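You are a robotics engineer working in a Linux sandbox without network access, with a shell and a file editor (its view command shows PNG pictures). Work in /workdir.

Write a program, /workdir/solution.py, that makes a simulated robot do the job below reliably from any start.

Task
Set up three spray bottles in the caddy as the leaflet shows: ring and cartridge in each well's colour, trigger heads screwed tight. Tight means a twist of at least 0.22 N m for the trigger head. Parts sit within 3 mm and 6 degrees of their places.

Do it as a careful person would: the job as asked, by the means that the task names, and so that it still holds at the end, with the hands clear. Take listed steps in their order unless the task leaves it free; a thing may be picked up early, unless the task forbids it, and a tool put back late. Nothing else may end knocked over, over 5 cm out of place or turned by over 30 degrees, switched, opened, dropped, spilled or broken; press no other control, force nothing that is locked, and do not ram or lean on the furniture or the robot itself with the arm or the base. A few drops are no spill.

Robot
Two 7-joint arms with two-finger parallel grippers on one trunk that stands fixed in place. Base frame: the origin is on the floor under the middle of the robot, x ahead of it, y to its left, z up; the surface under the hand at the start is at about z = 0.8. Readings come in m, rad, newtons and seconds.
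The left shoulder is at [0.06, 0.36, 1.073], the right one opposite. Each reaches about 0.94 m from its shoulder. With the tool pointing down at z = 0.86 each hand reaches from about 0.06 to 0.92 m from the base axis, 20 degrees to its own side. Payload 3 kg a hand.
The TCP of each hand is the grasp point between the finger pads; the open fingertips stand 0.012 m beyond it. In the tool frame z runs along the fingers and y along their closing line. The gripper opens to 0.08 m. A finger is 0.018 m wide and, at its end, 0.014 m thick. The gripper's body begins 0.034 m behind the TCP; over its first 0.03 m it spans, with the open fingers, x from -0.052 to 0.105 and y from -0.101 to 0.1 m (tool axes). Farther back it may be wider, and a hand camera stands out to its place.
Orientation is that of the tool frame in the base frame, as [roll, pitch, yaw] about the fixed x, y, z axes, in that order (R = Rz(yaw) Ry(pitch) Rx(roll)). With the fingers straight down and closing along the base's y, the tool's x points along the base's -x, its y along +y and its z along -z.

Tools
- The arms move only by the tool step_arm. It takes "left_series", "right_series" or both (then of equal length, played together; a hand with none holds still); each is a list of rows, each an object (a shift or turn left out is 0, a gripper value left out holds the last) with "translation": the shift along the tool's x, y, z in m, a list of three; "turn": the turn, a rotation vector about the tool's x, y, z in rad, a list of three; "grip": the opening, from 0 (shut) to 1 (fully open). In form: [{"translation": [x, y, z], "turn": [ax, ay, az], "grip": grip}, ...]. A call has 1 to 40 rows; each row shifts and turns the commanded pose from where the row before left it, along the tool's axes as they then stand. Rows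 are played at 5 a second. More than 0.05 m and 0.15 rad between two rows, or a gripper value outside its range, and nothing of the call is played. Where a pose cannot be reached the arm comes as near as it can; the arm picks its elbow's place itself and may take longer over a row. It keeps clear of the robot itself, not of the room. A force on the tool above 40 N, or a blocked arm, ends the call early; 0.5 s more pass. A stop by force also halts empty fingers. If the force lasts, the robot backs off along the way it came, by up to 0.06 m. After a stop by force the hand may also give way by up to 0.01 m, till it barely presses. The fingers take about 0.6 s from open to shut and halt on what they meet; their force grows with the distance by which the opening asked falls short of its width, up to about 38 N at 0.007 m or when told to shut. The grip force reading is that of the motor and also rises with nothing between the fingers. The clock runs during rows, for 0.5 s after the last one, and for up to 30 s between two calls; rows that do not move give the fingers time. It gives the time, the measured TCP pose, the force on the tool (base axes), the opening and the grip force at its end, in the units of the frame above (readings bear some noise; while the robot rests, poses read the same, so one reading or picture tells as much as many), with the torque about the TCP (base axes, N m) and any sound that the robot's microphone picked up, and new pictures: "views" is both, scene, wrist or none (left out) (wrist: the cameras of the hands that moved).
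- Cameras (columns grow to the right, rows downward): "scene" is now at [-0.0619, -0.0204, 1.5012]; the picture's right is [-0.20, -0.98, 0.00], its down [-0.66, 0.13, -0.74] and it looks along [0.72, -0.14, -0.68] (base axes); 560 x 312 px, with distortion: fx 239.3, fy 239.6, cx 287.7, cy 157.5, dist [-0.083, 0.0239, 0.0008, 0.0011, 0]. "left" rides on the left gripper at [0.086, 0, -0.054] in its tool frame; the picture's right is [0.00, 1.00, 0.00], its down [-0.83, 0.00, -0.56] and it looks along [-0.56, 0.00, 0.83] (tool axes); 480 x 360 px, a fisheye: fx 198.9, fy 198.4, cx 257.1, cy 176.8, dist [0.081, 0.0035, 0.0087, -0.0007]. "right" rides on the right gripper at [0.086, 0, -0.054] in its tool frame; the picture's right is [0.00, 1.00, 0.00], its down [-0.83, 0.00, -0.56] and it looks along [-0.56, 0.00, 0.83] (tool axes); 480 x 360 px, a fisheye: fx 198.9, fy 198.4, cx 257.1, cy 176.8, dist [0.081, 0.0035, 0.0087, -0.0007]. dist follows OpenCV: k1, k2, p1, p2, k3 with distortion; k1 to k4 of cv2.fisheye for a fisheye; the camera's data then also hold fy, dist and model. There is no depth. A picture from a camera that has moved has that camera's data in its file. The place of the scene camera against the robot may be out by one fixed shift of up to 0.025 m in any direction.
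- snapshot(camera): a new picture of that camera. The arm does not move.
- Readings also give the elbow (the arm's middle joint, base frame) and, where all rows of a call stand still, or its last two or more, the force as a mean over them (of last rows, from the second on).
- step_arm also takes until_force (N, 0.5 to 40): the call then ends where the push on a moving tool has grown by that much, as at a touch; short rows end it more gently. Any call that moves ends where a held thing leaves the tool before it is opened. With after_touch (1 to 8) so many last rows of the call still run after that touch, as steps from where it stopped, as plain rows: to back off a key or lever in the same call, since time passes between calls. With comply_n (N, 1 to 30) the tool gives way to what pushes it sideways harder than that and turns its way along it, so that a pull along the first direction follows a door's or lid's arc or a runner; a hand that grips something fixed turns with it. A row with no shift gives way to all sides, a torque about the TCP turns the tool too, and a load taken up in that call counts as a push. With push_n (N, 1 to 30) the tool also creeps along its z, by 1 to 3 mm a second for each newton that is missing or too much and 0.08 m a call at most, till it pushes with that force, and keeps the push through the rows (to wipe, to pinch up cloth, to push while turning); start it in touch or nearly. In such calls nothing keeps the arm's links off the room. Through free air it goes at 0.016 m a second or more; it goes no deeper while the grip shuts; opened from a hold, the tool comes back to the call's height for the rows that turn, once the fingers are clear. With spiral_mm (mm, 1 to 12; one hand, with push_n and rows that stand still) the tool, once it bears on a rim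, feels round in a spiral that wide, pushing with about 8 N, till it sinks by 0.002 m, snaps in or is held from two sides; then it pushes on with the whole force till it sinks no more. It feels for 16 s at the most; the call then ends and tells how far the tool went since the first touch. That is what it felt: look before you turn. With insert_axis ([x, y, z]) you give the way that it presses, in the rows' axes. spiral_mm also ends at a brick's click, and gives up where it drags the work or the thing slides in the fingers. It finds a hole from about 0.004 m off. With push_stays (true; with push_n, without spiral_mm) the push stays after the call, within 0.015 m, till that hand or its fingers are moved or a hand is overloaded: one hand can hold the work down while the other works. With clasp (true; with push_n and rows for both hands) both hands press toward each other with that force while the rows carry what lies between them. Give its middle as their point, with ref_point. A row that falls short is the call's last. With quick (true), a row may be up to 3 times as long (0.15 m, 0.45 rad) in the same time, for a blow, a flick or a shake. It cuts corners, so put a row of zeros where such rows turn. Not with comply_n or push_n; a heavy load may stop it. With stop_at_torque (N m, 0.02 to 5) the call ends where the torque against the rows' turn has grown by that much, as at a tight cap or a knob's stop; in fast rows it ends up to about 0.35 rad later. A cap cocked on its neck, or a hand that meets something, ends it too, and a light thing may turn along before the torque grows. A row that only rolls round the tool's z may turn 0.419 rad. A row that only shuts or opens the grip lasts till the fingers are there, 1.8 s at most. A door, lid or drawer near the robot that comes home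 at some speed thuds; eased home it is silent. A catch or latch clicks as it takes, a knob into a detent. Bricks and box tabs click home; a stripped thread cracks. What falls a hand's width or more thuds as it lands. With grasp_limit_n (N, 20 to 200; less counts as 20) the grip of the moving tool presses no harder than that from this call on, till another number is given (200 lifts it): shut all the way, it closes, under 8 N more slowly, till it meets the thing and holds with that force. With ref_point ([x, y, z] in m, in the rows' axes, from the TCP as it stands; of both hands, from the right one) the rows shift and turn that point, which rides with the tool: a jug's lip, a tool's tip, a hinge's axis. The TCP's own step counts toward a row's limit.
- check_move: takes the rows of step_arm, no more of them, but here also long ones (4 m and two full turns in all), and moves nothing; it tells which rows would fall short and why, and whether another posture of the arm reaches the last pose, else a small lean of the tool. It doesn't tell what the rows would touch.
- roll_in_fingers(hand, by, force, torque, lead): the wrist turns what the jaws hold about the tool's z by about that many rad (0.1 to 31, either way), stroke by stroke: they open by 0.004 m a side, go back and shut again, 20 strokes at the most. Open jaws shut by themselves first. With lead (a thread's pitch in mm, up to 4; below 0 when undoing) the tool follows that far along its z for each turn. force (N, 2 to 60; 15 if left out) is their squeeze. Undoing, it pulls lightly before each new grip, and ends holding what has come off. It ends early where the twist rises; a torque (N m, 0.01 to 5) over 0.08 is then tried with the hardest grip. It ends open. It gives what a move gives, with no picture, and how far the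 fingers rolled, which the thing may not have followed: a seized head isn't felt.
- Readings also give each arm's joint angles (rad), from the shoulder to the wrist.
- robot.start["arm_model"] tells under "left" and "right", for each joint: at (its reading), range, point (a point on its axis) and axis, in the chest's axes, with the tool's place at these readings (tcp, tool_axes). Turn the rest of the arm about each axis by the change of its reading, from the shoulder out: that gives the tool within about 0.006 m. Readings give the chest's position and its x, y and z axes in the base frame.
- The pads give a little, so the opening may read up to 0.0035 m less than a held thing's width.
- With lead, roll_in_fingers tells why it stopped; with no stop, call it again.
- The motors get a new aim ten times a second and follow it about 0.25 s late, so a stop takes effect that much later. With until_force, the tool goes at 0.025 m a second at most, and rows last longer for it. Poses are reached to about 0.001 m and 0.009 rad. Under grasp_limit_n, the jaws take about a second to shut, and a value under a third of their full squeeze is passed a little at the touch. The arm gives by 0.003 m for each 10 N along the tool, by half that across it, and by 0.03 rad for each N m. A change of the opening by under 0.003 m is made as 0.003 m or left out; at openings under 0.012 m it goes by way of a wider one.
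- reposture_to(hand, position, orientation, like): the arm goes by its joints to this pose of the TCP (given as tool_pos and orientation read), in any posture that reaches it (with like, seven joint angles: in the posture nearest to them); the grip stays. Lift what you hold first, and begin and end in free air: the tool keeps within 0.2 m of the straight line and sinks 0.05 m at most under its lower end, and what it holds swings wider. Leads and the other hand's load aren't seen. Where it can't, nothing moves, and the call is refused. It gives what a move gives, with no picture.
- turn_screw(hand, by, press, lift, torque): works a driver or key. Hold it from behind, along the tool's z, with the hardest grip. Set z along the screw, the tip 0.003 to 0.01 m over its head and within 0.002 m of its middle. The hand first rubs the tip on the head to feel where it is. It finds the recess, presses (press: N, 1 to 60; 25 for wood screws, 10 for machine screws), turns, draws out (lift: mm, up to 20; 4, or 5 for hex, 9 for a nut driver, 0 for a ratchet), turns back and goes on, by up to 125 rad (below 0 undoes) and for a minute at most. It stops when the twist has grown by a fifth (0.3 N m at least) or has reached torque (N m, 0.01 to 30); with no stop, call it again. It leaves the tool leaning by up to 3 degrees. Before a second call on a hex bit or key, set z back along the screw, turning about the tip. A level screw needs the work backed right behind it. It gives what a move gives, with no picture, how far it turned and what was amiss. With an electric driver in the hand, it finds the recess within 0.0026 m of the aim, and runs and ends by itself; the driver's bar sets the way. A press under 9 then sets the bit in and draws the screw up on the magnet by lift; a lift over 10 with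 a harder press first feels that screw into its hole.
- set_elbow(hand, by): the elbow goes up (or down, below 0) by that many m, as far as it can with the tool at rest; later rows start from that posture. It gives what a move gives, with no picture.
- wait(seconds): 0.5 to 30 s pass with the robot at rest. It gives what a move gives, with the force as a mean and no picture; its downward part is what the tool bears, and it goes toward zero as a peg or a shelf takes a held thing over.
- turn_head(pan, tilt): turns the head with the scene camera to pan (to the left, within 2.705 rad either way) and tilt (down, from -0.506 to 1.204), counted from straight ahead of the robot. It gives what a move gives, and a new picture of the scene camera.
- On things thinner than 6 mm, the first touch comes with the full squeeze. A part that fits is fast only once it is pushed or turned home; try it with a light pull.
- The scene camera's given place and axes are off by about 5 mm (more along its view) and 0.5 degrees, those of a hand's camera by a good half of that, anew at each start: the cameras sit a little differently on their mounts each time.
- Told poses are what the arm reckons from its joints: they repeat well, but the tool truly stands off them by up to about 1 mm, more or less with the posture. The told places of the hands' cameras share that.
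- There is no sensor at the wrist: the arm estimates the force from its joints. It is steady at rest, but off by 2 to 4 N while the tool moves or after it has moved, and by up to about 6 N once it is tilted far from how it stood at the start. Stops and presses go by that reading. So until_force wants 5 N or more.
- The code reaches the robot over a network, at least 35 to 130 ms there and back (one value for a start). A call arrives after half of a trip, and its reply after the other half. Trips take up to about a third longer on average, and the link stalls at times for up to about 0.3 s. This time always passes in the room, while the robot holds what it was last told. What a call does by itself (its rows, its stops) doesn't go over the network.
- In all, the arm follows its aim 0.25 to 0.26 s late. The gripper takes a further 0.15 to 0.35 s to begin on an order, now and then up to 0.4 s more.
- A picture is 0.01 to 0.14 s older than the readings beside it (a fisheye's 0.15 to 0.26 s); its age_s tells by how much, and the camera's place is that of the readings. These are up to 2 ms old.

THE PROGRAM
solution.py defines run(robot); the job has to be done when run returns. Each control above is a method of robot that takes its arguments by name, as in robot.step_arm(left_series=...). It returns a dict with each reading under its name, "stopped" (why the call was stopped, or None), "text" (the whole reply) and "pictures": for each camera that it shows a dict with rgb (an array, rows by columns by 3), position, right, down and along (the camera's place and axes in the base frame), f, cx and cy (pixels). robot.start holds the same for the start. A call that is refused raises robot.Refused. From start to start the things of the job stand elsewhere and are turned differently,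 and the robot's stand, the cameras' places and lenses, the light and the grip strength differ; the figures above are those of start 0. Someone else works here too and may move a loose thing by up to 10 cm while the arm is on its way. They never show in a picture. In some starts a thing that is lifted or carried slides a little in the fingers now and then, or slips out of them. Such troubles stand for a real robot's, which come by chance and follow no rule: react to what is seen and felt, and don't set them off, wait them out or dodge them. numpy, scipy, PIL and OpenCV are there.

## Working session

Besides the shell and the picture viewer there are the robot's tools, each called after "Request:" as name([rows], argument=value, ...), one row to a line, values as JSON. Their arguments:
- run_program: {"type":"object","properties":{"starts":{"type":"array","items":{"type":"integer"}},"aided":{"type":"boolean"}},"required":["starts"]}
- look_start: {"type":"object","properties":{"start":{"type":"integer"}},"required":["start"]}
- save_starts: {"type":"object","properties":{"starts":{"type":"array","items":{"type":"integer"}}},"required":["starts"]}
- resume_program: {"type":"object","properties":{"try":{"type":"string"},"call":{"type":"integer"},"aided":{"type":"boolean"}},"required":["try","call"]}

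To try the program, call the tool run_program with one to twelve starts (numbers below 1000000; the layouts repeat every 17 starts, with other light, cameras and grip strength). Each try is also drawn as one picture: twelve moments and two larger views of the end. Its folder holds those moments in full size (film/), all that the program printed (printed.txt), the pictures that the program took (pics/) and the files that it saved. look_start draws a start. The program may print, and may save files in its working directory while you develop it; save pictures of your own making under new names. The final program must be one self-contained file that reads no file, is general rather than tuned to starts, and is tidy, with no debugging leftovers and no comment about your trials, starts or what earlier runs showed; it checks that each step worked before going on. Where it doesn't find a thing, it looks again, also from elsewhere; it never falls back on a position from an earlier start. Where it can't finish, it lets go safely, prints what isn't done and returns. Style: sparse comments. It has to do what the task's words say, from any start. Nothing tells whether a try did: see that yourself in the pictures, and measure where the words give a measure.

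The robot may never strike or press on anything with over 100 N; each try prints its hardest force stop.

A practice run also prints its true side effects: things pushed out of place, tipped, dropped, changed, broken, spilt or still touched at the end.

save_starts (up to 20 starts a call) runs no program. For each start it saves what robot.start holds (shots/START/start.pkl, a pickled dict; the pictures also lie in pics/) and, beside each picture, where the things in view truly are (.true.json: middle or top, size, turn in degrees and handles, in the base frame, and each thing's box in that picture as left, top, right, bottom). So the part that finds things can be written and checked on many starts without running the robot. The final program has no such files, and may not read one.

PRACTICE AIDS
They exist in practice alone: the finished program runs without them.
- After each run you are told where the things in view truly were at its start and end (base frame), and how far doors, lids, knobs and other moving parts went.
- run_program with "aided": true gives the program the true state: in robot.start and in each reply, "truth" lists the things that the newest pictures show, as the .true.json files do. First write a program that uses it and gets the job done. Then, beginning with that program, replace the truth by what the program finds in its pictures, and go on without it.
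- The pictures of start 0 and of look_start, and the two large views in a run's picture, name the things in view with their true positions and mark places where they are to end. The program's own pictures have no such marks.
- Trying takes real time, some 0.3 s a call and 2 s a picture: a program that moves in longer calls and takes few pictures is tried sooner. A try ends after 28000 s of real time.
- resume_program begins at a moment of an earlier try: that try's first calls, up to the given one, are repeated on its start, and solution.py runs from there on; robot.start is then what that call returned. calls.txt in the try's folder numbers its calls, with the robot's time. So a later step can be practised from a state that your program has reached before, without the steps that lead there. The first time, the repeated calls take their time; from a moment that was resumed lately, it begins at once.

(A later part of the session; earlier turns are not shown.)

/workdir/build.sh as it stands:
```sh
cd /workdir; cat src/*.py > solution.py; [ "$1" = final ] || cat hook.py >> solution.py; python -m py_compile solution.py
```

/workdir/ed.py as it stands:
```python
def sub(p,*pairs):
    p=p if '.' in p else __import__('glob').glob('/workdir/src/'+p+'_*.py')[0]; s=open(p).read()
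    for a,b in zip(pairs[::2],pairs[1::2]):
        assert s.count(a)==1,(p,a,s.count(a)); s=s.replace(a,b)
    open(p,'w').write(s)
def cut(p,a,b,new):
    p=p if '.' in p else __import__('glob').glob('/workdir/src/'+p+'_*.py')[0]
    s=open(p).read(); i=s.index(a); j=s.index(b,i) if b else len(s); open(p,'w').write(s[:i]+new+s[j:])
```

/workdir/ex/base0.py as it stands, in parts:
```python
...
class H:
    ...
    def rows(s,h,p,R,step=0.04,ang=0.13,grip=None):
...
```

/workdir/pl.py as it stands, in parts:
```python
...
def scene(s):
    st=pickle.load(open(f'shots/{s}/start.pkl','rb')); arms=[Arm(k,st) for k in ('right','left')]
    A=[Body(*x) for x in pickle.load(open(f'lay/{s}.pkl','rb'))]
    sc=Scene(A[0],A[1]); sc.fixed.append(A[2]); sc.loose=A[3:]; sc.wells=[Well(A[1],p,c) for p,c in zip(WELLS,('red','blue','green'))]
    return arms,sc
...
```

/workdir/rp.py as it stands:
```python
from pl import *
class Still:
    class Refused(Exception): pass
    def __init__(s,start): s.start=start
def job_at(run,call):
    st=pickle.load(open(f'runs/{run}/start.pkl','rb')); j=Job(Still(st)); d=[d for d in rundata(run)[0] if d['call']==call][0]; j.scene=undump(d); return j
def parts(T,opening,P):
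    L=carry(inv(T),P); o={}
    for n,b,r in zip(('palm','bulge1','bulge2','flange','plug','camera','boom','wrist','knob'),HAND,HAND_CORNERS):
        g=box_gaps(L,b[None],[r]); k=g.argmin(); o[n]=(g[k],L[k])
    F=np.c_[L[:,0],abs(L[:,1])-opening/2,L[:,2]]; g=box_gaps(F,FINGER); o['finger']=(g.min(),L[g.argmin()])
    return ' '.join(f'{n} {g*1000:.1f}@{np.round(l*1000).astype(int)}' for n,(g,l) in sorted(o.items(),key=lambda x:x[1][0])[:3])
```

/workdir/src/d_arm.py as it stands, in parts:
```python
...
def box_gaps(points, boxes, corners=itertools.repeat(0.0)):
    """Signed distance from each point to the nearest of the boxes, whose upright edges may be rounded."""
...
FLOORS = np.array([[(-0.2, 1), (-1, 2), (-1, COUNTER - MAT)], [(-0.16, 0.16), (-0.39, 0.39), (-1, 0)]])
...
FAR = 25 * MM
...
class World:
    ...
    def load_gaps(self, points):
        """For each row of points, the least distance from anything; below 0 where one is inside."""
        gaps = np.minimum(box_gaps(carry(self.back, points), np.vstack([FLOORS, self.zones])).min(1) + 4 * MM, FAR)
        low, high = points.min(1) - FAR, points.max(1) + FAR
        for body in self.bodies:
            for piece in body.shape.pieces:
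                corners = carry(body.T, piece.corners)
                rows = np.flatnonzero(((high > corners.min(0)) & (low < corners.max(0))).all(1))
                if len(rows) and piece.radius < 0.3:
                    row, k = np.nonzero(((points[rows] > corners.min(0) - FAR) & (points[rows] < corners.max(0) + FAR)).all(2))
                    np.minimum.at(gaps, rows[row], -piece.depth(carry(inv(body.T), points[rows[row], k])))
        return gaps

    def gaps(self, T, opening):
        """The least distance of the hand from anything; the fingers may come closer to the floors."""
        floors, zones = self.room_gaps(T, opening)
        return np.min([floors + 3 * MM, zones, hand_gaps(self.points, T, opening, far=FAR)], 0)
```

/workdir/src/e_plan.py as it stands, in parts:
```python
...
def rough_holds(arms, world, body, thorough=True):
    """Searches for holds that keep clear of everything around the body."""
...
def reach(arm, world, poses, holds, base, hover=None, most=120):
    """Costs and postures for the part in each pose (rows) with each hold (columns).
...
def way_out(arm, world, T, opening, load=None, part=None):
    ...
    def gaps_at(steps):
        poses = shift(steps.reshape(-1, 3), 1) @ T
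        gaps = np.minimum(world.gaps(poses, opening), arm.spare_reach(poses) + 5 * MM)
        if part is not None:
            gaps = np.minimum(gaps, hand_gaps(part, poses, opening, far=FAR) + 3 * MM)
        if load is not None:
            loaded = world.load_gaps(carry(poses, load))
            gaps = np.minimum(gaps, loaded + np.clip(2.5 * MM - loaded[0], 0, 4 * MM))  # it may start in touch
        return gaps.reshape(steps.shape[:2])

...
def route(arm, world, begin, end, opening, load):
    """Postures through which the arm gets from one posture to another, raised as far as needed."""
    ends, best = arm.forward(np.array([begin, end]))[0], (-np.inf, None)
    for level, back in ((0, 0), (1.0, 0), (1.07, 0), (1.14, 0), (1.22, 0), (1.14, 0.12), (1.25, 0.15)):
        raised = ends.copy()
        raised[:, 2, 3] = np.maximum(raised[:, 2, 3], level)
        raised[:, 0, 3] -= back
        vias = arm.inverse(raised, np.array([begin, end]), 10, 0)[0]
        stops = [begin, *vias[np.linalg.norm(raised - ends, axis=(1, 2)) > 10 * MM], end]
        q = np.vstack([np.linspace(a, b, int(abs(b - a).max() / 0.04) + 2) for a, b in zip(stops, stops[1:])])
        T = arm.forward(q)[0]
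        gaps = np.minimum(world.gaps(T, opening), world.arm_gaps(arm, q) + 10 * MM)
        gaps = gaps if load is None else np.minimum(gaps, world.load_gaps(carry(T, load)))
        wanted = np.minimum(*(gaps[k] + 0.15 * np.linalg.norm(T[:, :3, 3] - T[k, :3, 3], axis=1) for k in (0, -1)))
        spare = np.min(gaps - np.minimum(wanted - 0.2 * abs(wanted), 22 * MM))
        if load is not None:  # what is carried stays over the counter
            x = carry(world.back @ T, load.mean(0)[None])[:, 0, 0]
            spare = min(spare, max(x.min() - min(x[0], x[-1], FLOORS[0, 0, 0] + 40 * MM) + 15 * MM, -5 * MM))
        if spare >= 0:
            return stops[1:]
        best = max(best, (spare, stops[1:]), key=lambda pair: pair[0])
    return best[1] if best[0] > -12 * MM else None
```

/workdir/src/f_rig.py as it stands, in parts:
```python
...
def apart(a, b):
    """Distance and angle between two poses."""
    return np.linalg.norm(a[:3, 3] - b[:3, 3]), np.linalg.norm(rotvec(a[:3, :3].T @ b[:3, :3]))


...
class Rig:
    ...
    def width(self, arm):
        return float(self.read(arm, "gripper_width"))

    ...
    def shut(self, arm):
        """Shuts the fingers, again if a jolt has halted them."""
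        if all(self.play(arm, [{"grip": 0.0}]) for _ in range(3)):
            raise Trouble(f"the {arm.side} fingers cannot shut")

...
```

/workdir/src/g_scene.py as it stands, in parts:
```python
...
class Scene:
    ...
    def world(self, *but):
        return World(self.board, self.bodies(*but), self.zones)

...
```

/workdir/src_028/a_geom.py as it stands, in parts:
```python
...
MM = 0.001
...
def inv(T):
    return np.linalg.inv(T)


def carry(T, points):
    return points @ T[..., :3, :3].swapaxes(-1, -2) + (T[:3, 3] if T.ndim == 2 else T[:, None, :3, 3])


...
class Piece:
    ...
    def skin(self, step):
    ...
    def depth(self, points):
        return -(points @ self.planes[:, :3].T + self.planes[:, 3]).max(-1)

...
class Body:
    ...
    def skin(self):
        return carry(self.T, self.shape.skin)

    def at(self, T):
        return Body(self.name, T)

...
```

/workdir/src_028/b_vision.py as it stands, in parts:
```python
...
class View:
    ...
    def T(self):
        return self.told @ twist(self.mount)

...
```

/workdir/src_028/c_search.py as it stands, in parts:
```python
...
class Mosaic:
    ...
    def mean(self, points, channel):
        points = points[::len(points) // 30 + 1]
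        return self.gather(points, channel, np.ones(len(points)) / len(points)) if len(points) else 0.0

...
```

```bash
cd /workdir; export OMP_NUM_THREADS=1; python t36.py 4 157 5 2>&1 | head -20 | cut -c1-220; sed -n '/^class Piece/,/^class Shape/p' src/a_geom.py; grep -n "post\|POSTS" src/a_geom.py
```

```text
search 20.196288585662842
w59 o80 h132 c33/3.6 floor2.1 zone27 gap0.4 spare38 z[ 0.18 -0.12 -0.98] x[-0.08 -0.99  0.11] in0.4 out-7.7 [[0, 0, 70], [0, 0, 134]] palm 0.4@[-11  98 -35] b 0.2s
w4 o16 h36 cinf/7.0 floor2.1 zone-1 gap-1.2 spare3 z[ 0.35  0.57 -0.74] x[ 0.92 -0.08  0.38] in-1.3 out-17.2 [[0, 0, 70], [0, 0, 142]] plug -1.2@[-53 -13 -54]  0.2s
w4 o20 h44 cinf/5.3 floor1.8 zone5 gap-3.3 spare4 z[ 0.31  0.56 -0.77] x[-0.94  0.08 -0.33] in-3.4 out-13.4 [[0, 0, 70], [0, 0, 142]] boom -3.3@[ 50  10 -73]  1.1s
w36 o76 h107 cinf/4.1 floor1.7 zone69 gap-3.6 spare101 z[ 0.82 -0.02 -0.58] x[0.58 0.04 0.82] in-3.6 out-3.6 [[-57, 1, 40], [-57, 1, 128]] camera -3.6@[ 76  11 -51 0.2s
w59 o67 h124 cinf/2.3 floor0.7 zone34 gap-3.7 spare65 z[ 0.19  0.56 -0.8 ] x[-0.05  0.82  0.57] in-3.7 out-6.3 [[0, 0, 70], [0, 0, 134]] palm -3.7@[ 15  18 -39]  0.2s
class Piece:
    """A convex solid of one tone. Holes are outlines on its top face, darker than the face."""

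    def __init__(self, points, tone, holes=(), creases=False, clear=False):
        self.hull = ConvexHull(points * MM)
        self.corners = self.hull.points[self.hull.vertices]
        self.planes = np.unique(np.round(self.hull.equations, 7), axis=0)
        self.centre = self.corners.mean(0)
        self.radius = np.linalg.norm(self.corners - self.centre, axis=1).max()
        self.tone, self.holes, self.creases, self.clear = tone, holes, creases, clear

    def edges(self, step):
        """Rows of point, tangent, the two face normals, the way out of the tone, crease flag."""
        hull = self.hull
        for i, near in enumerate(hull.neighbors):
            for k, j in enumerate(near):
                n1, n2 = hull.equations[i, :3], hull.equations[j, :3]
                if i < j and n1 @ n2 < 0.9999:
                    a, b = hull.points[np.delete(hull.simplices[i], k)]
                    for p in along(a, b, step):
                        yield np.r_[p, unit(b - a), n1, n2, unit(n1 + n2), self.creases and n1 @ n2 < 0.6]
        for hole in self.holes:
            for a, b in zip(hole * MM, np.roll(hole, -1, 0) * MM):
                for p in along(a, b, step):
                    yield np.r_[p, unit(b - a), Z, -Z, np.cross(Z, unit(b - a)), 2]

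    def skin(self, step):
        points = []
        for a, b, c in self.hull.points[self.hull.simplices]:
            n = int(max(np.linalg.norm(u - v) for u, v in ((a, b), (b, c), (c, a))) / step * 1.5) + 1
            i, j = np.triu_indices(n + 1)
            points.append(a + np.outer(i, b - a) / n + np.outer(j - i, c - a) / n)
        points = np.vstack([self.corners] + points)
        return points[np.unique(np.floor(points / step), axis=0, return_index=True)[1]]

    def depth(self, points):
        return -(points @ self.planes[:, :3].T + self.planes[:, 3]).max(-1)

    def hides(self, eye, points, near=1.2 * MM):
        """Whether the lines from the points to the eye pass through the solid."""
        height = points @ self.planes[:, :3].T + self.planes[:, 3]
        slope = unit(eye - points) @ self.planes[:, :3].T
        with np.errstate(divide="ignore", invalid="ignore"):
            t = -(height + 0.1 * MM) / slope
        enter = np.where(slope < 0, t, -np.inf).max(1)
        leave = np.where(slope >= 0, t, np.inf).min(1)
        return (leave > enter) & (leave > near) & (enter < np.linalg.norm(eye - points, axis=1))


class Shape:
211:def post_pieces(foot):
223:POSTS = [np.array([115, y, 0]) for y in (-120, 0, 120)]
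241:                   + [piece for post in POSTS for piece in post_pieces(post)], 14),
244:    "post": Shape(post_pieces(np.zeros(3))[1:], 2),
251:SHAPES["board"].skin = MM * np.vstack([lathe(*((14, z) for z in np.linspace(4, 114, 15)), (7, 114), sides=14) + post
252:                                       for post in POSTS])
```

View /workdir/v/a.png

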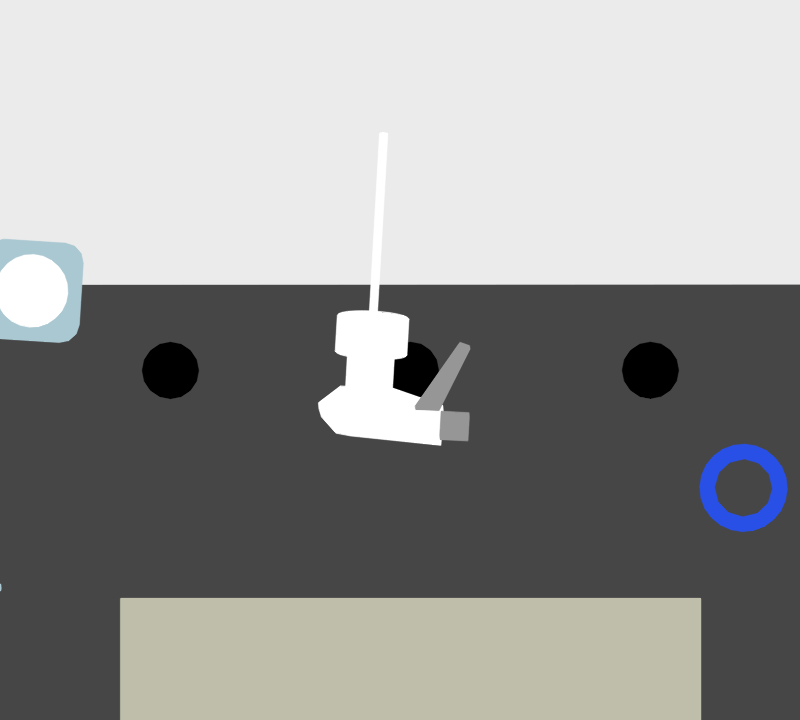

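```bash
cd /workdir; export OMP_NUM_THREADS=1; sed -n 205,256p src/a_geom.py; cat > t37.py <<'E'
from t36 import *
a=sys.argv; s=int(a[1]); arms,sc=scene(s); sc.zones=[]; b=at(sc,int(a[2]),int(a[3])); W=sc.world(b)
H=rough_holds(arms,W,b); T=b.T@H.T; c=np.array([reach(a,W,b.T[None],H,H.cost)[0][0] for a in arms]).min(0)
i=c.argmin(); load=carry(inv(H.shut[i]),b.shape.skin)
print('lying gap',W.load_gaps(b.skin[None])*1000,'shut gap',W.load_gaps(carry(T[i],load)[None])*1000,'hand',W.gaps(T[i][None],H.width[i])*1000,W.gaps(T[i][None],H.opening[i])*1000, 'shift',(carry(T[i],load).mean(0)-b.skin.mean(0))*1000, apart(H.T[i],H.shut[i]))
E
python t37.py 4 157 5
```

```text
def cartridge_shape(colour):
    return Shape([Piece(lathe((8.9, 0), (10.6, 1), (10.6, 46.8)), colour),
                  Piece(lathe((13.6, 46.8), (13.6, 48.6)), "white", holes=[lathe((3, 47.2), sides=12)])], 3)


def post_pieces(foot):
    return [Piece(lathe((7.9, 0), (7.9, 101), sides=16) + foot, "grey"),
            Piece(lathe((13.9, 101), (13.9, 113), sides=16) + foot, "grey", creases=True,
                  holes=[lathe((3.8, 113), sides=12) + foot])]


def pads_shape():
    """The outer edges of the open fingers' dark pads, in the tool frame."""
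    shape = Shape([Piece(block((-9.4, 9.7), (41 * side, 48.8 * side), (-5.1, 8.7)), "dark") for side in (-1, 1)], 1.5)
    return shape.only(abs(shape.point[:, 1]) > 42 * MM)


POSTS = [np.array([115, y, 0]) for y in (-120, 0, 120)]
WELLS = [np.array([0, y, 39.2]) for y in (100, 0, -100)]
SHAPES = {
    "bottle": Shape([
        Piece(np.vstack([rounded(24.7, 9.3, 0), rounded(24.7, 9.3, 83.4), rounded(23.6, 8.2, 84.5)]), "glass", clear=True),
        Piece(lathe((18, 85.1), (18, 85.6)), "white"),
        Piece(lathe((13.4, 85.1), (13.8, 115.2)), "white", holes=[lathe((11.4, 115.2))])], 4),
    "head": Shape([
        Piece(lathe((1.9, 0), (1.9, 93.3), sides=12), "white"),
        Piece(lathe((17.8, 93.3), (17.8, 111.5)), "white"),
        Piece(lathe((11.6, 111.5), (11.6, 133)), "white"),
        Piece(slab(9.1, (-24.5, 139.6), (-23, 143.6), (-15.4, 151.3), (-8.1, 152.3), (37.2, 154.6), (37.4, 137.7),
                   (12.6, 130.5), (-14.1, 130.7)), "white"),
        Piece(block((37, 50.6), (-6.1, 6.1), (140.2, 152.2)), "grey"),
        Piece(slab(4.7, (23.9, 137.8), (35.4, 137.8), (49, 106), (44.2, 104.6)), "grey")], 4),
    "caddy": Shape([Piece(block((-36, 36), (-144.9, 144.9), (0, 39.2)), "white", creases=True,
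                          holes=[square(26, *well) for well in WELLS])], 7),
    "board": Shape([Piece(block((-157.5, 157.5), (-387.4, 387.4), (-0.5, 0)), "dark")]
                   + [piece for post in POSTS for piece in post_pieces(post)], 14),
    "leaflet": Shape([Piece(slab(208, (-96, 2), (51, 2), (55, 267)), "grey", creases=True),
                      Piece(block((-96, 98), (-208, 208), (0, 2)), "grey")], 12),
    "post": Shape(post_pieces(np.zeros(3))[1:], 2),
    "tube": Shape([Piece(lathe((1.9, 0), (1.9, 93.3)), "grey")], 2),
    "pads": pads_shape(),
}
SHAPES["held head"] = Shape([Piece(lathe((17.8, 93.3), (17.8, 111.5), sides=48), "grey", creases=True)]
                            + SHAPES["head"].pieces[2:], 4)
SHAPES["tube"].only(SHAPES["tube"].point[:, 2] < 30 * MM)
SHAPES["board"].skin = MM * np.vstack([lathe(*((14, z) for z in np.linspace(4, 114, 15)), (7, 114), sides=14) + post
                                       for post in POSTS])
for _colour in COLOURS:
    SHAPES[_colour + " ring"] = ring_shape(_colour)
    SHAPES[_colour + " cartridge"] = cartridge_shape(_colour)

lying gap [-11.48] shut gap [-11.66] hand [0.42] [0.42] shift [-7.31  0.42 -1.28] (np.float64(0.007742470100706808), np.float64(0.021574673689111607))
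```

```bash
cd /workdir; export OMP_NUM_THREADS=1; python - <<'E'
from ed import *
sub('d','''        """For each row of points, the least distance from anything; below 0 where one is inside."""
        gaps = np.minimum(box_gaps(carry(self.back, points), np.vstack([FLOORS, self.zones])).min(1) + 4 * MM, FAR)
        low, high = points.min(1) - FAR, points.max(1) + FAR
''','''        """For each row of points, the least distances from the room and from the bodies; below 0 inside them."""
        room = box_gaps(carry(self.back, points), np.vstack([FLOORS, self.zones])).min(1) + 4 * MM
        gaps, low, high = np.full(len(points), FAR), points.min(1) - FAR, points.max(1) + FAR
''','''                    np.minimum.at(gaps, rows[row], -piece.depth(carry(inv(body.T), points[rows[row], k])))
        return gaps
''','''                    np.minimum.at(gaps, rows[row], -piece.depth(carry(inv(body.T), points[rows[row], k])))
        return np.array([room, gaps])
''')
sub('e','''            gaps = np.minimum(gaps, loaded + np.clip(2.5 * MM - loaded[0], 0, 4 * MM))  # it may start in touch
''','''            touch = np.clip(2.5 * MM - loaded[:, :1], 0, [[np.inf], [4 * MM]])
            gaps = np.minimum(gaps, np.min(loaded + touch, 0))
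''','''np.minimum(gaps, world.load_gaps(carry(T, load)))''','''np.minimum(gaps, world.load_gaps(carry(T, load)).min(0))''')
E
grep -n load_gaps *.py src/*.py | grep -v "^solution\|^src_" | cut -c1-120; sh build.sh; python t37.py 4 157 5;  python t36.py 4 157 5 2>&1 | head -3 | cut -c1-220;  python t36.py 14 153 -95 2>&1 | head -5 | cut -c1-220
```

```text
e1.py:60:            loaded = world.load_gaps(carry(poses, load))
t37.py:5:print('lying gap',W.load_gaps(b.skin[None])*1000,'shut gap',W.load_gaps(carry(T[i],load)[None])*1000,'hand',W.g
src/d_arm.py:158:    def load_gaps(self, points):
src/e_plan.py:316:            loaded = world.load_gaps(carry(poses, load))
src/e_plan.py:355:        gaps = gaps if load is None else np.minimum(gaps, world.load_gaps(carry(T, load)).min(0))
lying gap [[-11.48]
 [ -0.43]] shut gap [[-11.66]
 [ -5.41]] hand [0.42] [0.42] shift [-7.31  0.42 -1.28] (np.float64(0.007742470100706808), np.float64(0.021574673689111607))
search 19.490785837173462
w59 o80 h132 c33/3.6 floor2.1 zone27 gap0.4 spare38 z[ 0.18 -0.12 -0.98] x[-0.08 -0.99  0.11] in0.4 out-1.4 [[-13, 8, 68], [-13, 8, 132]] palm 0.4@[-11  98 -35] b 0.2s
w4 o16 h36 cinf/7.0 floor2.1 zone-1 gap-1.2 spare3 z[ 0.35  0.57 -0.74] x[ 0.92 -0.08  0.38] in-1.3 out-3.5 [[-25, -40, 52], [-25, -40, 132]] plug -1.2@[-53 -13 -54]  4.2s
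search 1.680992841720581
w36 o44 h103 c4/1.6 floor9.6 zone10 gap8.8 spare58 z[-0.24 -0.1  -0.97] x[ 0.96 -0.17 -0.22] in5.6 out2.5 [[-10, 10, 55], [-10, 10, 119]] plug 8.8@[-62  16 -44] w 3.7s
w4 o12 h73 c5/1.9 floor2.5 zone21 gap6.5 spare66 z[-0.32 -0.17 -0.93] x[-0.94  0.19  0.29] in5.5 out2.5 [[0, 35, 55], [0, 35, 63]] finger 6.5@[ 13 -12  17] 3.4s
w59 o79 h116 cinf/3.7 floor1.8 zone-15 gap-13.9 spare67 z[-0.14 -0.29 -0.95] x[-0.1  -0.95  0.31] in-14.7 out-13.9 [[10, 21, 66], [10, 21, 186]] palm -13.9@[  3  78 -49] 0.8s
w59 o67 h123 cinf/2.2 floor2.3 zone-15 gap-13.2 spare57 z[-0.16 -0.25 -0.95] x[ 0.11  0.96 -0.27] in-14.9 out-14.2 [[11, 18, 67]] palm -13.2@[ -5 -86 -53] 0.1s
```

```bash
cd /workdir; export OMP_NUM_THREADS=1; (python mock.py 4 > m4.txt 2>&1 &) ; python mock.py 14 > m14.txt 2>&1; sleep 100; tail -n 12 m4.txt m14.txt | cut -c1-400
```

```text
==> m4.txt <==
== 4 calls 312 short 0.0  150s (122)  hH(156,4)>m(125,-308)rR59 c69g-1.4; bB(154,189)>m(-110,229)lR27 c3g3.7; hH(49,-294)>sNr c8g4.0; hH(-4,371)>m(7,376)lR4 c14g4.8; hH(-19,304)>sNr c9g3.7; hH(-114,-14)>m(171,-246)rR59 c15g3.9; hH(95,-259)>sNr c8g4.0; OK

==> m14.txt <==
== 14 calls 294 short 0.0  132s (99)  bB(-117,448)>m(-109,330)lR27 c6g4.1; hH(42,259)>sPr c4; hH(153,-95)>sPr c17g2.1; hH(39,65)>m(-45,-211)rR4 c13g2.5; hH(30,-225)>sPr c4g3.9; OK
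```

```bash
cd /workdir; sh build.sh; rm -rf src_029; cp -r src src_029
```

```text
(no output)
```

Request:
run_program(starts=[17,21,28,31,1,2,3,9], aided=true)

```text
start 17: the program ran to its end; ended at 1077 s after 509 calls; force stops 0; side effects: caddy bottle0 on the floor; caddy ring2 on the floor; caddy pod2 on the floor; caddy head2 on the floor; picture: runs/029_start17/film.png
truly, at the start (base frame, m): square bottle middle [0.708, 0.218, 0.87], turned 151.0 degrees; red code ring middle [0.638, -0.525, 0.816], turned -102.0 degrees; red refill cartridge middle [0.762, -0.319, 0.836], turned 104.0 degrees; square bottle middle [0.782, 0.032, 0.87], turned -8.0 degrees; blue code ring middle [0.846, -0.381, 0.818], turned -4.0 degrees; blue refill cartridge middle [0.782, -0.368, 0.836], turned 179.0 degrees; square bottle middle [0.828, 0.172, 0.87], turned -155.0 degrees; green code ring middle [0.748, -0.507, 0.818], turned 48.0 degrees; green refill cartridge middle [0.564, -0.09, 0.836], turned 172.0 degrees; trigger head middle [0.872, 0.093, 0.836], turned -99.0 degrees; trigger head middle [0.583, -0.27, 0.836], turned 68.0 degrees; trigger head middle [0.819, -0.186, 0.836], turned 145.0 degrees; bottle caddy middle [0.685, -0.13, 0.833], turned -90.0 degrees; bottle caddy board middle [0.72, -0.13, 0.863], turned -90.0 degrees; bottle caddy leaflet middle [0.709, 0.513, 0.933], turned -77.0 degrees
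truly, at the end (base frame, m): square bottle middle [0.251, -0.122, 0.026], turned -11.0 degrees; red code ring middle [0.686, -0.028, 0.908], turned 69.0 degrees; red refill cartridge middle [0.685, -0.028, 0.911], turned 28.0 degrees; square bottle middle [0.685, -0.128, 0.874], turned -90.0 degrees; blue code ring middle [0.685, -0.128, 0.908], turned 77.0 degrees; blue refill cartridge middle [0.685, -0.128, 0.911], turned 111.0 degrees; square bottle middle [0.685, -0.028, 0.874], turned 179.0 degrees; green refill cartridge middle [0.243, -0.163, 0.023], turned 175.0 degrees; trigger head middle [0.872, 0.093, 0.836], turned -99.0 degrees; trigger head middle [0.586, -0.27, 0.836], turned 70.0 degrees; trigger head middle [0.232, -0.153, 0.021], turned 0.0 degrees
truly, parts that move: blue trigger turns from 0 (shut) to 30 (open) degrees: -0 at the start, -0 to -0 on the way, -0 at the end; top drawer slides from 0 (shut) to 475 (open) mm: 0 at the start, 0 to 0 on the way, 0 at the end; left double base unit door turns from 0 (shut) to 108 (open) degrees: 0 at the start, 0 to 0 on the way, 0 at the end; right double base unit door turns from 0 (shut) to 108 (open) degrees: 0 at the start, 0 to 0 on the way, 0 at the end
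Trying again: the head is not where it was put.
Trying again: the left arm did not get there (stopped (left hand): the held thing left the tool; the commanded pose is now the measured one).
solution.py:1309: UserWarning: Gimbal lock detected. Setting third angle to zero since it is not possible to uniquely determine all angles.
  return self.swing(arm, q, T)
solution.py:1477: UserWarning: Gimbal lock detected. Setting third angle to zero since it is not possible to uniquely determine all angles.
  self.rig.swing(arm, q, T)
Trying again: the bottle is not where it was put.
Trying again: the head does not go into its place.
Trying again: the head does not go into its place.
Trying again: the head does not go into its place.
Trying again: the head does not go into its place.
Trying again: the head does not go into its place.
While finishing: the head does not go into its place.
Not done: head of the red well, head of the blue well, head of the green well.

start 21: the program ran to its end; ended at 1296 s after 578 calls; force stops 0; side effects: caddy head0 on the floor; caddy bottle1 on the floor; caddy ring2 on the floor; caddy pod2 on the floor; picture: runs/029_start21/film.png
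truly, at the start (base frame, m): square bottle middle [0.875, 0.009, 0.87], turned -5.0 degrees; red code ring middle [0.565, -0.369, 0.818], turned -40.0 degrees; red refill cartridge middle [0.593, -0.512, 0.836], turned -11.0 degrees; square bottle middle [0.599, 0.005, 0.87], turned 77.0 degrees; blue code ring middle [0.776, -0.346, 0.818], turned -21.0 degrees; blue refill cartridge middle [0.676, -0.551, 0.836], turned 12.0 degrees; square bottle middle [0.715, 0.051, 0.87], turned -99.0 degrees; green code ring middle [0.74, -0.551, 0.818], turned -119.0 degrees; green refill cartridge middle [0.844, -0.443, 0.836], turned -3.0 degrees; trigger head middle [0.716, 0.191, 0.834], turned 80.0 degrees; trigger head middle [0.606, -0.194, 0.836], turned 100.0 degrees; trigger head middle [0.877, -0.175, 0.835], turned -179.0 degrees; bottle caddy middle [0.685, -0.18, 0.833], turned -90.0 degrees; bottle caddy leaflet middle [0.731, 0.484, 0.933], turned -88.0 degrees; bottle caddy board middle [0.72, -0.18, 0.863], turned -90.0 degrees
truly, at the end (base frame, m): square bottle middle [0.686, -0.083, 0.874], turned 0.0 degrees; red code ring middle [0.686, -0.082, 0.908], turned 0.0 degrees; red refill cartridge middle [0.687, -0.083, 0.911], turned -37.0 degrees; square bottle middle [0.201, -0.269, 0.029], turned -119.0 degrees; blue code ring middle [0.685, -0.182, 0.908], turned -108.0 degrees; blue refill cartridge middle [0.685, -0.182, 0.911], turned -15.0 degrees; square bottle middle [0.685, -0.182, 0.874], turned -90.0 degrees; trigger head middle [0.176, -0.295, 0.023], turned 68.0 degrees; trigger head middle [0.61, -0.196, 0.836], turned 106.0 degrees; trigger head middle [0.814, -0.194, 0.889], turned -127.0 degrees
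truly, parts that move: blue trigger turns from 0 (shut) to 30 (open) degrees: -0 at the start, -0 to -0 on the way, -0 at the end; kitchen cleaner trigger turns from 0 (shut) to 20 (open) degrees: -0 at the start, -0 to -0 on the way, -0 at the end; left double base unit door turns from 0 (shut) to 108 (open) degrees: 0 at the start, 0 to 0 on the way, 0 at the end; right double base unit door turns from 0 (shut) to 108 (open) degrees: 0 at the start, 0 to 0 on the way, 0 at the end; blue nozzle turns from 0 (shut) to 90 (open) degrees: 0 at the start, 0 to 0 on the way, 0 at the end; top drawer slides from 0 (shut) to 475 (open) mm: 0 at the start, 0 to 0 on the way, 0 at the end
Trying again: the fingers missed the head.
Trying again: the right hand was stopped or lost its part on the way up.
Trying again: the head slipped out of the fingers.
Trying again: the red cartridge is no longer where it was.
Trying again: the head does not go into its place.
Trying again: the head does not go into its place.
Trying again: the head does not go into its place.
Trying again: the head does not go into its place.
Trying again: the head does not go into its place.
While finishing: the head does not go into its place.
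Not done: head of the red well, head of the blue well, head of the green well.

start 28: the program ran to its end; ended at 1016 s after 462 calls; force stops 0; side effects: caddy bottle0 on the floor; caddy head1 on the floor; caddy ring2 on the floor; caddy pod2 on the floor; picture: runs/029_start28/film.png
truly, at the start (base frame, m): square bottle middle [0.583, -0.19, 0.87], turned -51.0 degrees; red code ring middle [0.889, -0.372, 0.815], turned 143.0 degrees; red refill cartridge middle [0.571, -0.278, 0.836], turned 79.0 degrees; square bottle middle [0.706, 0.136, 0.87], turned -118.0 degrees; blue code ring middle [0.782, -0.597, 0.818], turned -103.0 degrees; blue refill cartridge middle [0.874, -0.555, 0.836], turned 25.0 degrees; square bottle middle [0.71, 0.015, 0.87], turned 143.0 degrees; green code ring middle [0.611, -0.618, 0.818], turned -179.0 degrees; green refill cartridge middle [0.906, -0.287, 0.812], turned -88.0 degrees; trigger head middle [0.814, 0.068, 0.836], turned -115.0 degrees; trigger head middle [0.771, -0.236, 0.836], turned 67.0 degrees; trigger head middle [0.57, -0.368, 0.836], turned 54.0 degrees; bottle caddy leaflet middle [0.67, 0.428, 0.933], turned -82.0 degrees; bottle caddy middle [0.685, -0.23, 0.833], turned -90.0 degrees; bottle caddy board middle [0.72, -0.23, 0.863], turned -90.0 degrees
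truly, at the end (base frame, m): square bottle middle [0.346, 0.023, 0.029], turned 108.0 degrees; red code ring middle [0.685, -0.13, 0.908], turned 119.0 degrees; red refill cartridge middle [0.685, -0.13, 0.911], turned 55.0 degrees; square bottle middle [0.685, -0.13, 0.874], turned 90.0 degrees; blue code ring middle [0.686, -0.231, 0.908], turned -40.0 degrees; blue refill cartridge middle [0.685, -0.231, 0.911], turned 93.0 degrees; square bottle middle [0.685, -0.23, 0.874], turned 180.0 degrees; green code ring middle [0.31, 0.011, 0.022], turned -78.0 degrees; green refill cartridge middle [0.308, 0.01, 0.021], turned 106.0 degrees; trigger head middle [0.814, 0.068, 0.836], turned -115.0 degrees; trigger head middle [0.318, 0.0, 0.023], turned -153.0 degrees; trigger head middle [0.552, -0.374, 0.836], turned 48.0 degrees
truly, parts that move: blue trigger turns from 0 (shut) to 30 (open) degrees: -0 at the start, -0 to -0 on the way, -0 at the end; kitchen cleaner trigger turns from 0 (shut) to 20 (open) degrees: -0 at the start, -0 to -0 on the way, -0 at the end; top drawer slides from 0 (shut) to 475 (open) mm: 0 at the start, 0 to 0 on the way, 0 at the end; left double base unit door turns from 0 (shut) to 108 (open) degrees: 0 at the start, 0 to 0 on the way, 0 at the end; right double base unit door turns from 0 (shut) to 108 (open) degrees: 0 at the start, 0 to 0 on the way, 0 at the end
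Trying again: the head does not go into its place.
Trying again: the head does not go into its place.
Trying again: the head does not go into its place.
Trying again: the head does not go into its place.
Trying again: the head does not go into its place.
While finishing: the head does not go into its place.
Not done: head of the red well, head of the blue well, head of the green well.

start 31: the program ran to its end; ended at 1020 s after 444 calls; force stops 0; side effects: none; picture: runs/029_start31/film.png
truly, at the start (base frame, m): square bottle middle [0.416, -0.118, 0.87], turned 83.0 degrees; red code ring middle [0.526, -0.458, 0.818], turned 45.0 degrees; red refill cartridge middle [0.419, -0.332, 0.836], turned 67.0 degrees; square bottle middle [0.452, 0.271, 0.825], turned -179.0 degrees; blue code ring middle [0.626, -0.541, 0.818], turned 53.0 degrees; blue refill cartridge middle [0.69, -0.468, 0.836], turned -82.0 degrees; square bottle middle [0.478, 0.089, 0.87], turned -39.0 degrees; green code ring middle [0.436, -0.225, 0.818], turned 171.0 degrees; green refill cartridge middle [0.641, -0.234, 0.836], turned 0.0 degrees; trigger head middle [0.724, -0.276, 0.824], turned -13.0 degrees; trigger head middle [0.611, 0.08, 0.836], turned 161.0 degrees; trigger head middle [0.609, -0.113, 0.836], turned 84.0 degrees; blue trigger middle [0.928, 0.073, 1.032], turned to -0.0 degrees (shut 0.0, open 30.0); spray head middle [0.921, 0.022, 0.945], turned -97.0 degrees; measuring jug middle [0.875, 0.2, 0.872], turned 110.0 degrees; bottle caddy middle [0.535, -0.18, 0.833], turned -90.0 degrees
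truly, at the end (base frame, m): square bottle middle [0.534, -0.28, 0.874], turned 84.0 degrees; red code ring middle [0.536, -0.08, 0.908], turned 98.0 degrees; square bottle middle [0.536, -0.08, 0.874], turned -5.0 degrees; blue code ring middle [0.536, -0.18, 0.908], turned 111.0 degrees; blue refill cartridge middle [0.535, -0.18, 0.911], turned -118.0 degrees; square bottle middle [0.535, -0.18, 0.874], turned -95.0 degrees; green code ring middle [0.534, -0.28, 0.908], turned -73.0 degrees; green refill cartridge middle [0.534, -0.28, 0.911], turned -155.0 degrees; trigger head middle [0.523, -0.08, 0.904], turned -89.0 degrees; trigger head middle [0.522, -0.179, 0.904], turned -92.0 degrees; trigger head middle [0.521, -0.28, 0.904], turned -88.0 degrees
truly, parts that move: blue trigger turns from 0 (shut) to 30 (open) degrees: -0 at the start, -0 to -0 on the way, -0 at the end; left double base unit door turns from 0 (shut) to 108 (open) degrees: 0 at the start, 0 to 0 on the way, 0 at the end; top drawer slides from 0 (shut) to 475 (open) mm: 0 at the start, 0 to 0 on the way, 0 at the end; second drawer slides from 0 (shut) to 475 (open) mm: 0 at the start, 0 to 0 on the way, 0 at the end; third drawer slides from 0 (shut) to 475 (open) mm: 0 at the start, 0 to 0 on the way, 0 at the end; kitchen cleaner trigger turns from 0 (shut) to 20 (open) degrees: -0 at the start, -0 to -0 on the way, -0 at the end; right double base unit door turns from 0 (shut) to 108 (open) degrees: 0 at the start, 0 to 0 on the way, 0 at the end; blue nozzle turns from 0 (shut) to 90 (open) degrees: 0 at the start, 0 to 0 on the way, 0 at the end
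All three bottles are set up.

start 1: the program ran to its end; ended at 964 s after 436 calls; force stops 0; side effects: none; picture: runs/029_start1/film.png
truly, at the start (base frame, m): square bottle middle [0.661, 0.183, 0.865], turned 97.0 degrees; red code ring middle [0.778, -0.568, 0.818], turned -105.0 degrees; red refill cartridge middle [0.814, -0.384, 0.836], turned -102.0 degrees; square bottle middle [0.561, 0.135, 0.87], turned -84.0 degrees; blue code ring middle [0.505, -0.597, 0.817], turned 84.0 degrees; blue refill cartridge middle [0.565, -0.595, 0.836], turned 144.0 degrees; square bottle middle [0.535, -0.111, 0.87], turned 155.0 degrees; green code ring middle [0.751, -0.437, 0.818], turned -136.0 degrees; green refill cartridge middle [0.539, -0.44, 0.836], turned 57.0 degrees; trigger head middle [0.708, 0.032, 0.836], turned 84.0 degrees; trigger head middle [0.762, -0.263, 0.836], turned -127.0 degrees; trigger head middle [0.518, -0.339, 0.836], turned 39.0 degrees; bottle caddy middle [0.635, -0.23, 0.833], turned -90.0 degrees; bottle caddy board middle [0.67, -0.23, 0.863], turned -90.0 degrees; bottle caddy leaflet middle [0.698, 0.424, 0.933], turned -90.0 degrees
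truly, at the end (base frame, m): square bottle middle [0.636, -0.13, 0.874], turned -5.0 degrees; red code ring middle [0.636, -0.13, 0.908], turned 36.0 degrees; square bottle middle [0.636, -0.23, 0.874], turned -95.0 degrees; blue code ring middle [0.636, -0.23, 0.908], turned 94.0 degrees; square bottle middle [0.635, -0.33, 0.874], turned 174.0 degrees; green code ring middle [0.635, -0.33, 0.908], turned -80.0 degrees; trigger head middle [0.623, -0.129, 0.904], turned -95.0 degrees; trigger head middle [0.622, -0.23, 0.904], turned -88.0 degrees; trigger head middle [0.622, -0.329, 0.904], turned -91.0 degrees
truly, parts that move: blue trigger turns from 0 (shut) to 30 (open) degrees: -0 at the start, -0 to -0 on the way, -0 at the end; kitchen cleaner trigger turns from 0 (shut) to 20 (open) degrees: -0 at the start, -0 to -0 on the way, -0 at the end; right double base unit door turns from 0 (shut) to 108 (open) degrees: 0 at the start, 0 to 0 on the way, 0 at the end; left double base unit door turns from 0 (shut) to 108 (open) degrees: 0 at the start, 0 to 0 on the way, 0 at the end; top drawer slides from 0 (shut) to 475 (open) mm: 0 at the start, 0 to 0 on the way, 0 at the end; second drawer slides from 0 (shut) to 475 (open) mm: 0 at the start, 0 to 0 on the way, 0 at the end; blue nozzle turns from 0 (shut) to 90 (open) degrees: 0 at the start, 0 to 0 on the way, 0 at the end
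All three bottles are set up.

start 2: the program ran to its end; ended at 962 s after 436 calls; force stops 0; side effects: none; picture: runs/029_start2/film.png
truly, at the start (base frame, m): square bottle middle [0.669, 0.19, 0.87], turned -27.0 degrees; red code ring middle [0.52, -0.18, 0.818], turned 78.0 degrees; red refill cartridge middle [0.705, -0.249, 0.836], turned -66.0 degrees; square bottle middle [0.811, 0.033, 0.87], turned 125.0 degrees; blue code ring middle [0.522, -0.264, 0.818], turned 105.0 degrees; blue refill cartridge middle [0.686, -0.54, 0.836], turned -169.0 degrees; square bottle middle [0.665, 0.047, 0.87], turned 83.0 degrees; green code ring middle [0.829, -0.459, 0.818], turned -126.0 degrees; green refill cartridge middle [0.513, -0.482, 0.836], turned -81.0 degrees; trigger head middle [0.786, -0.345, 0.836], turned -149.0 degrees; trigger head middle [0.823, -0.215, 0.836], turned -118.0 degrees; trigger head middle [0.602, -0.574, 0.836], turned 42.0 degrees; bottle caddy middle [0.635, -0.18, 0.833], turned -90.0 degrees; bottle caddy leaflet middle [0.631, 0.463, 0.933], turned -81.0 degrees; bottle caddy board middle [0.67, -0.18, 0.863], turned -90.0 degrees
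truly, at the end (base frame, m): square bottle middle [0.635, -0.179, 0.874], turned -5.0 degrees; red code ring middle [0.635, -0.079, 0.908], turned 138.0 degrees; red refill cartridge middle [0.635, -0.079, 0.911], turned -165.0 degrees; square bottle middle [0.635, -0.079, 0.874], turned 84.0 degrees; blue code ring middle [0.635, -0.179, 0.908], turned -143.0 degrees; blue refill cartridge middle [0.635, -0.179, 0.911], turned 154.0 degrees; square bottle middle [0.634, -0.279, 0.874], turned 84.0 degrees; green code ring middle [0.633, -0.279, 0.908], turned -45.0 degrees; green refill cartridge middle [0.633, -0.28, 0.911], turned -114.0 degrees; trigger head middle [0.621, -0.28, 0.904], turned -87.0 degrees; trigger head middle [0.621, -0.18, 0.904], turned -88.0 degrees; trigger head middle [0.622, -0.079, 0.904], turned -91.0 degrees
truly, parts that move: blue nozzle turns from 0 (shut) to 90 (open) degrees: 0 at the start, 0 to 0 on the way, 0 at the end; blue trigger turns from 0 (shut) to 30 (open) degrees: -0 at the start, -0 to -0 on the way, -0 at the end; top drawer slides from 0 (shut) to 475 (open) mm: 0 at the start, 0 to 0 on the way, 0 at the end; left double base unit door turns from 0 (shut) to 108 (open) degrees: 0 at the start, 0 to 0 on the way, 0 at the end; kitchen cleaner trigger turns from 0 (shut) to 20 (open) degrees: -0 at the start, -0 to -0 on the way, -0 at the end; right double base unit door turns from 0 (shut) to 108 (open) degrees: 0 at the start, 0 to 0 on the way, 0 at the end
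All three bottles are set up.

start 3: the program ran to its end; ended at 1338 s after 575 calls; force stops 0; side effects: none; picture: runs/029_start3/film.png
truly, at the start (base frame, m): square bottle middle [0.807, -0.143, 0.87], turned -33.0 degrees; red code ring middle [0.611, -0.628, 0.815], turned -6.0 degrees; red refill cartridge middle [0.785, -0.616, 0.836], turned -45.0 degrees; square bottle middle [0.738, 0.126, 0.87], turned -149.0 degrees; blue code ring middle [0.84, -0.245, 0.815], turned 36.0 degrees; blue refill cartridge middle [0.632, -0.548, 0.836], turned 152.0 degrees; square bottle middle [0.658, 0.064, 0.87], turned -162.0 degrees; green code ring middle [0.581, -0.489, 0.818], turned 19.0 degrees; green refill cartridge middle [0.735, -0.359, 0.836], turned -180.0 degrees; trigger head middle [0.509, -0.123, 0.836], turned 72.0 degrees; trigger head middle [0.772, 0.006, 0.836], turned 50.0 degrees; trigger head middle [0.815, -0.422, 0.836], turned 9.0 degrees; bottle caddy middle [0.635, -0.23, 0.833], turned -90.0 degrees; bottle caddy leaflet middle [0.652, 0.441, 0.933], turned -92.0 degrees; bottle caddy board middle [0.67, -0.23, 0.863], turned -90.0 degrees
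truly, at the end (base frame, m): square bottle middle [0.636, -0.13, 0.874], turned -96.0 degrees; red code ring middle [0.637, -0.13, 0.908], turned 153.0 degrees; red refill cartridge middle [0.636, -0.13, 0.911], turned 129.0 degrees; square bottle middle [0.635, -0.23, 0.874], turned 84.0 degrees; blue code ring middle [0.635, -0.229, 0.908], turned -177.0 degrees; blue refill cartridge middle [0.635, -0.229, 0.911], turned 125.0 degrees; square bottle middle [0.634, -0.33, 0.874], turned -96.0 degrees; green code ring middle [0.635, -0.33, 0.908], turned 105.0 degrees; green refill cartridge middle [0.634, -0.33, 0.911], turned 77.0 degrees; trigger head middle [0.623, -0.13, 0.904], turned -89.0 degrees; trigger head middle [0.621, -0.33, 0.904], turned -89.0 degrees; trigger head middle [0.648, -0.229, 0.904], turned 93.0 degrees
truly, parts that move: blue trigger turns from 0 (shut) to 30 (open) degrees: -0 at the start, -0 to -0 on the way, -0 at the end; top drawer slides from 0 (shut) to 475 (open) mm: 0 at the start, 0 to 0 on the way, 0 at the end; right double base unit door turns from 0 (shut) to 108 (open) degrees: 0 at the start, 0 to 0 on the way, 0 at the end; kitchen cleaner trigger turns from 0 (shut) to 20 (open) degrees: -0 at the start, -0 to -0 on the way, -0 at the end; left double base unit door turns from 0 (shut) to 108 (open) degrees: 0 at the start, 0 to 0 on the way, 0 at the end; blue nozzle turns from 0 (shut) to 90 (open) degrees: 0 at the start, 0 to 0 on the way, 0 at the end
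Trying again: the red cartridge is no longer where it was.
Trying again: the head is not where it was put.
Trying again: the head does not go into its place.
All three bottles are set up.

start 9: the program ran to its end; ended at 1001 s after 440 calls; force stops 0; side effects: none; picture: runs/029_start9/film.png
truly, at the start (base frame, m): square bottle middle [0.721, 0.001, 0.87], turned -139.0 degrees; red code ring middle [0.45, -0.199, 0.815], turned 32.0 degrees; red refill cartridge middle [0.525, -0.379, 0.836], turned -95.0 degrees; square bottle middle [0.771, 0.164, 0.87], turned 64.0 degrees; blue code ring middle [0.478, -0.02, 0.818], turned 51.0 degrees; blue refill cartridge middle [0.75, -0.166, 0.836], turned -54.0 degrees; square bottle middle [0.515, 0.283, 0.87], turned 116.0 degrees; green code ring middle [0.738, -0.393, 0.818], turned -104.0 degrees; green refill cartridge middle [0.514, -0.452, 0.836], turned 63.0 degrees; trigger head middle [0.472, -0.092, 0.837], turned -161.0 degrees; trigger head middle [0.743, -0.27, 0.847], turned 5.0 degrees; trigger head middle [0.671, -0.491, 0.82], turned -82.0 degrees; bottle caddy middle [0.585, -0.08, 0.833], turned -90.0 degrees; bottle caddy board middle [0.62, -0.08, 0.863], turned -90.0 degrees; bottle caddy leaflet middle [0.606, 0.555, 0.933], turned -99.0 degrees; nail brush middle [0.9, -0.29, 0.817], turned -20.0 degrees
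truly, at the end (base frame, m): square bottle middle [0.585, -0.179, 0.874], turned -96.0 degrees; red code ring middle [0.586, 0.02, 0.908], turned 23.0 degrees; red refill cartridge middle [0.586, 0.021, 0.911], turned -144.0 degrees; square bottle middle [0.586, 0.021, 0.874], turned 85.0 degrees; blue code ring middle [0.585, -0.079, 0.908], turned -88.0 degrees; blue refill cartridge middle [0.585, -0.079, 0.911], turned -73.0 degrees; square bottle middle [0.585, -0.079, 0.874], turned -5.0 degrees; green code ring middle [0.585, -0.179, 0.908], turned -123.0 degrees; green refill cartridge middle [0.585, -0.18, 0.911], turned 21.0 degrees; trigger head middle [0.572, -0.079, 0.904], turned -92.0 degrees; trigger head middle [0.573, 0.021, 0.904], turned -90.0 degrees; trigger head middle [0.572, -0.179, 0.904], turned -89.0 degrees
truly, parts that move: kitchen cleaner trigger turns from 0 (shut) to 20 (open) degrees: -0 at the start, -0 to -0 on the way, -0 at the end; blue trigger turns from 0 (shut) to 30 (open) degrees: -0 at the start, -0 to -0 on the way, -0 at the end; top drawer slides from 0 (shut) to 475 (open) mm: 0 at the start, 0 to 0 on the way, 0 at the end; left double base unit door turns from 0 (shut) to 108 (open) degrees: 0 at the start, 0 to 0 on the way, 0 at the end; right double base unit door turns from 0 (shut) to 108 (open) degrees: 0 at the start, 0 to 0 on the way, 0 at the end; blue nozzle turns from 0 (shut) to 90 (open) degrees: 0 at the start, 0 to 0 on the way, 0 at the end
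All three bottles are set up.
```

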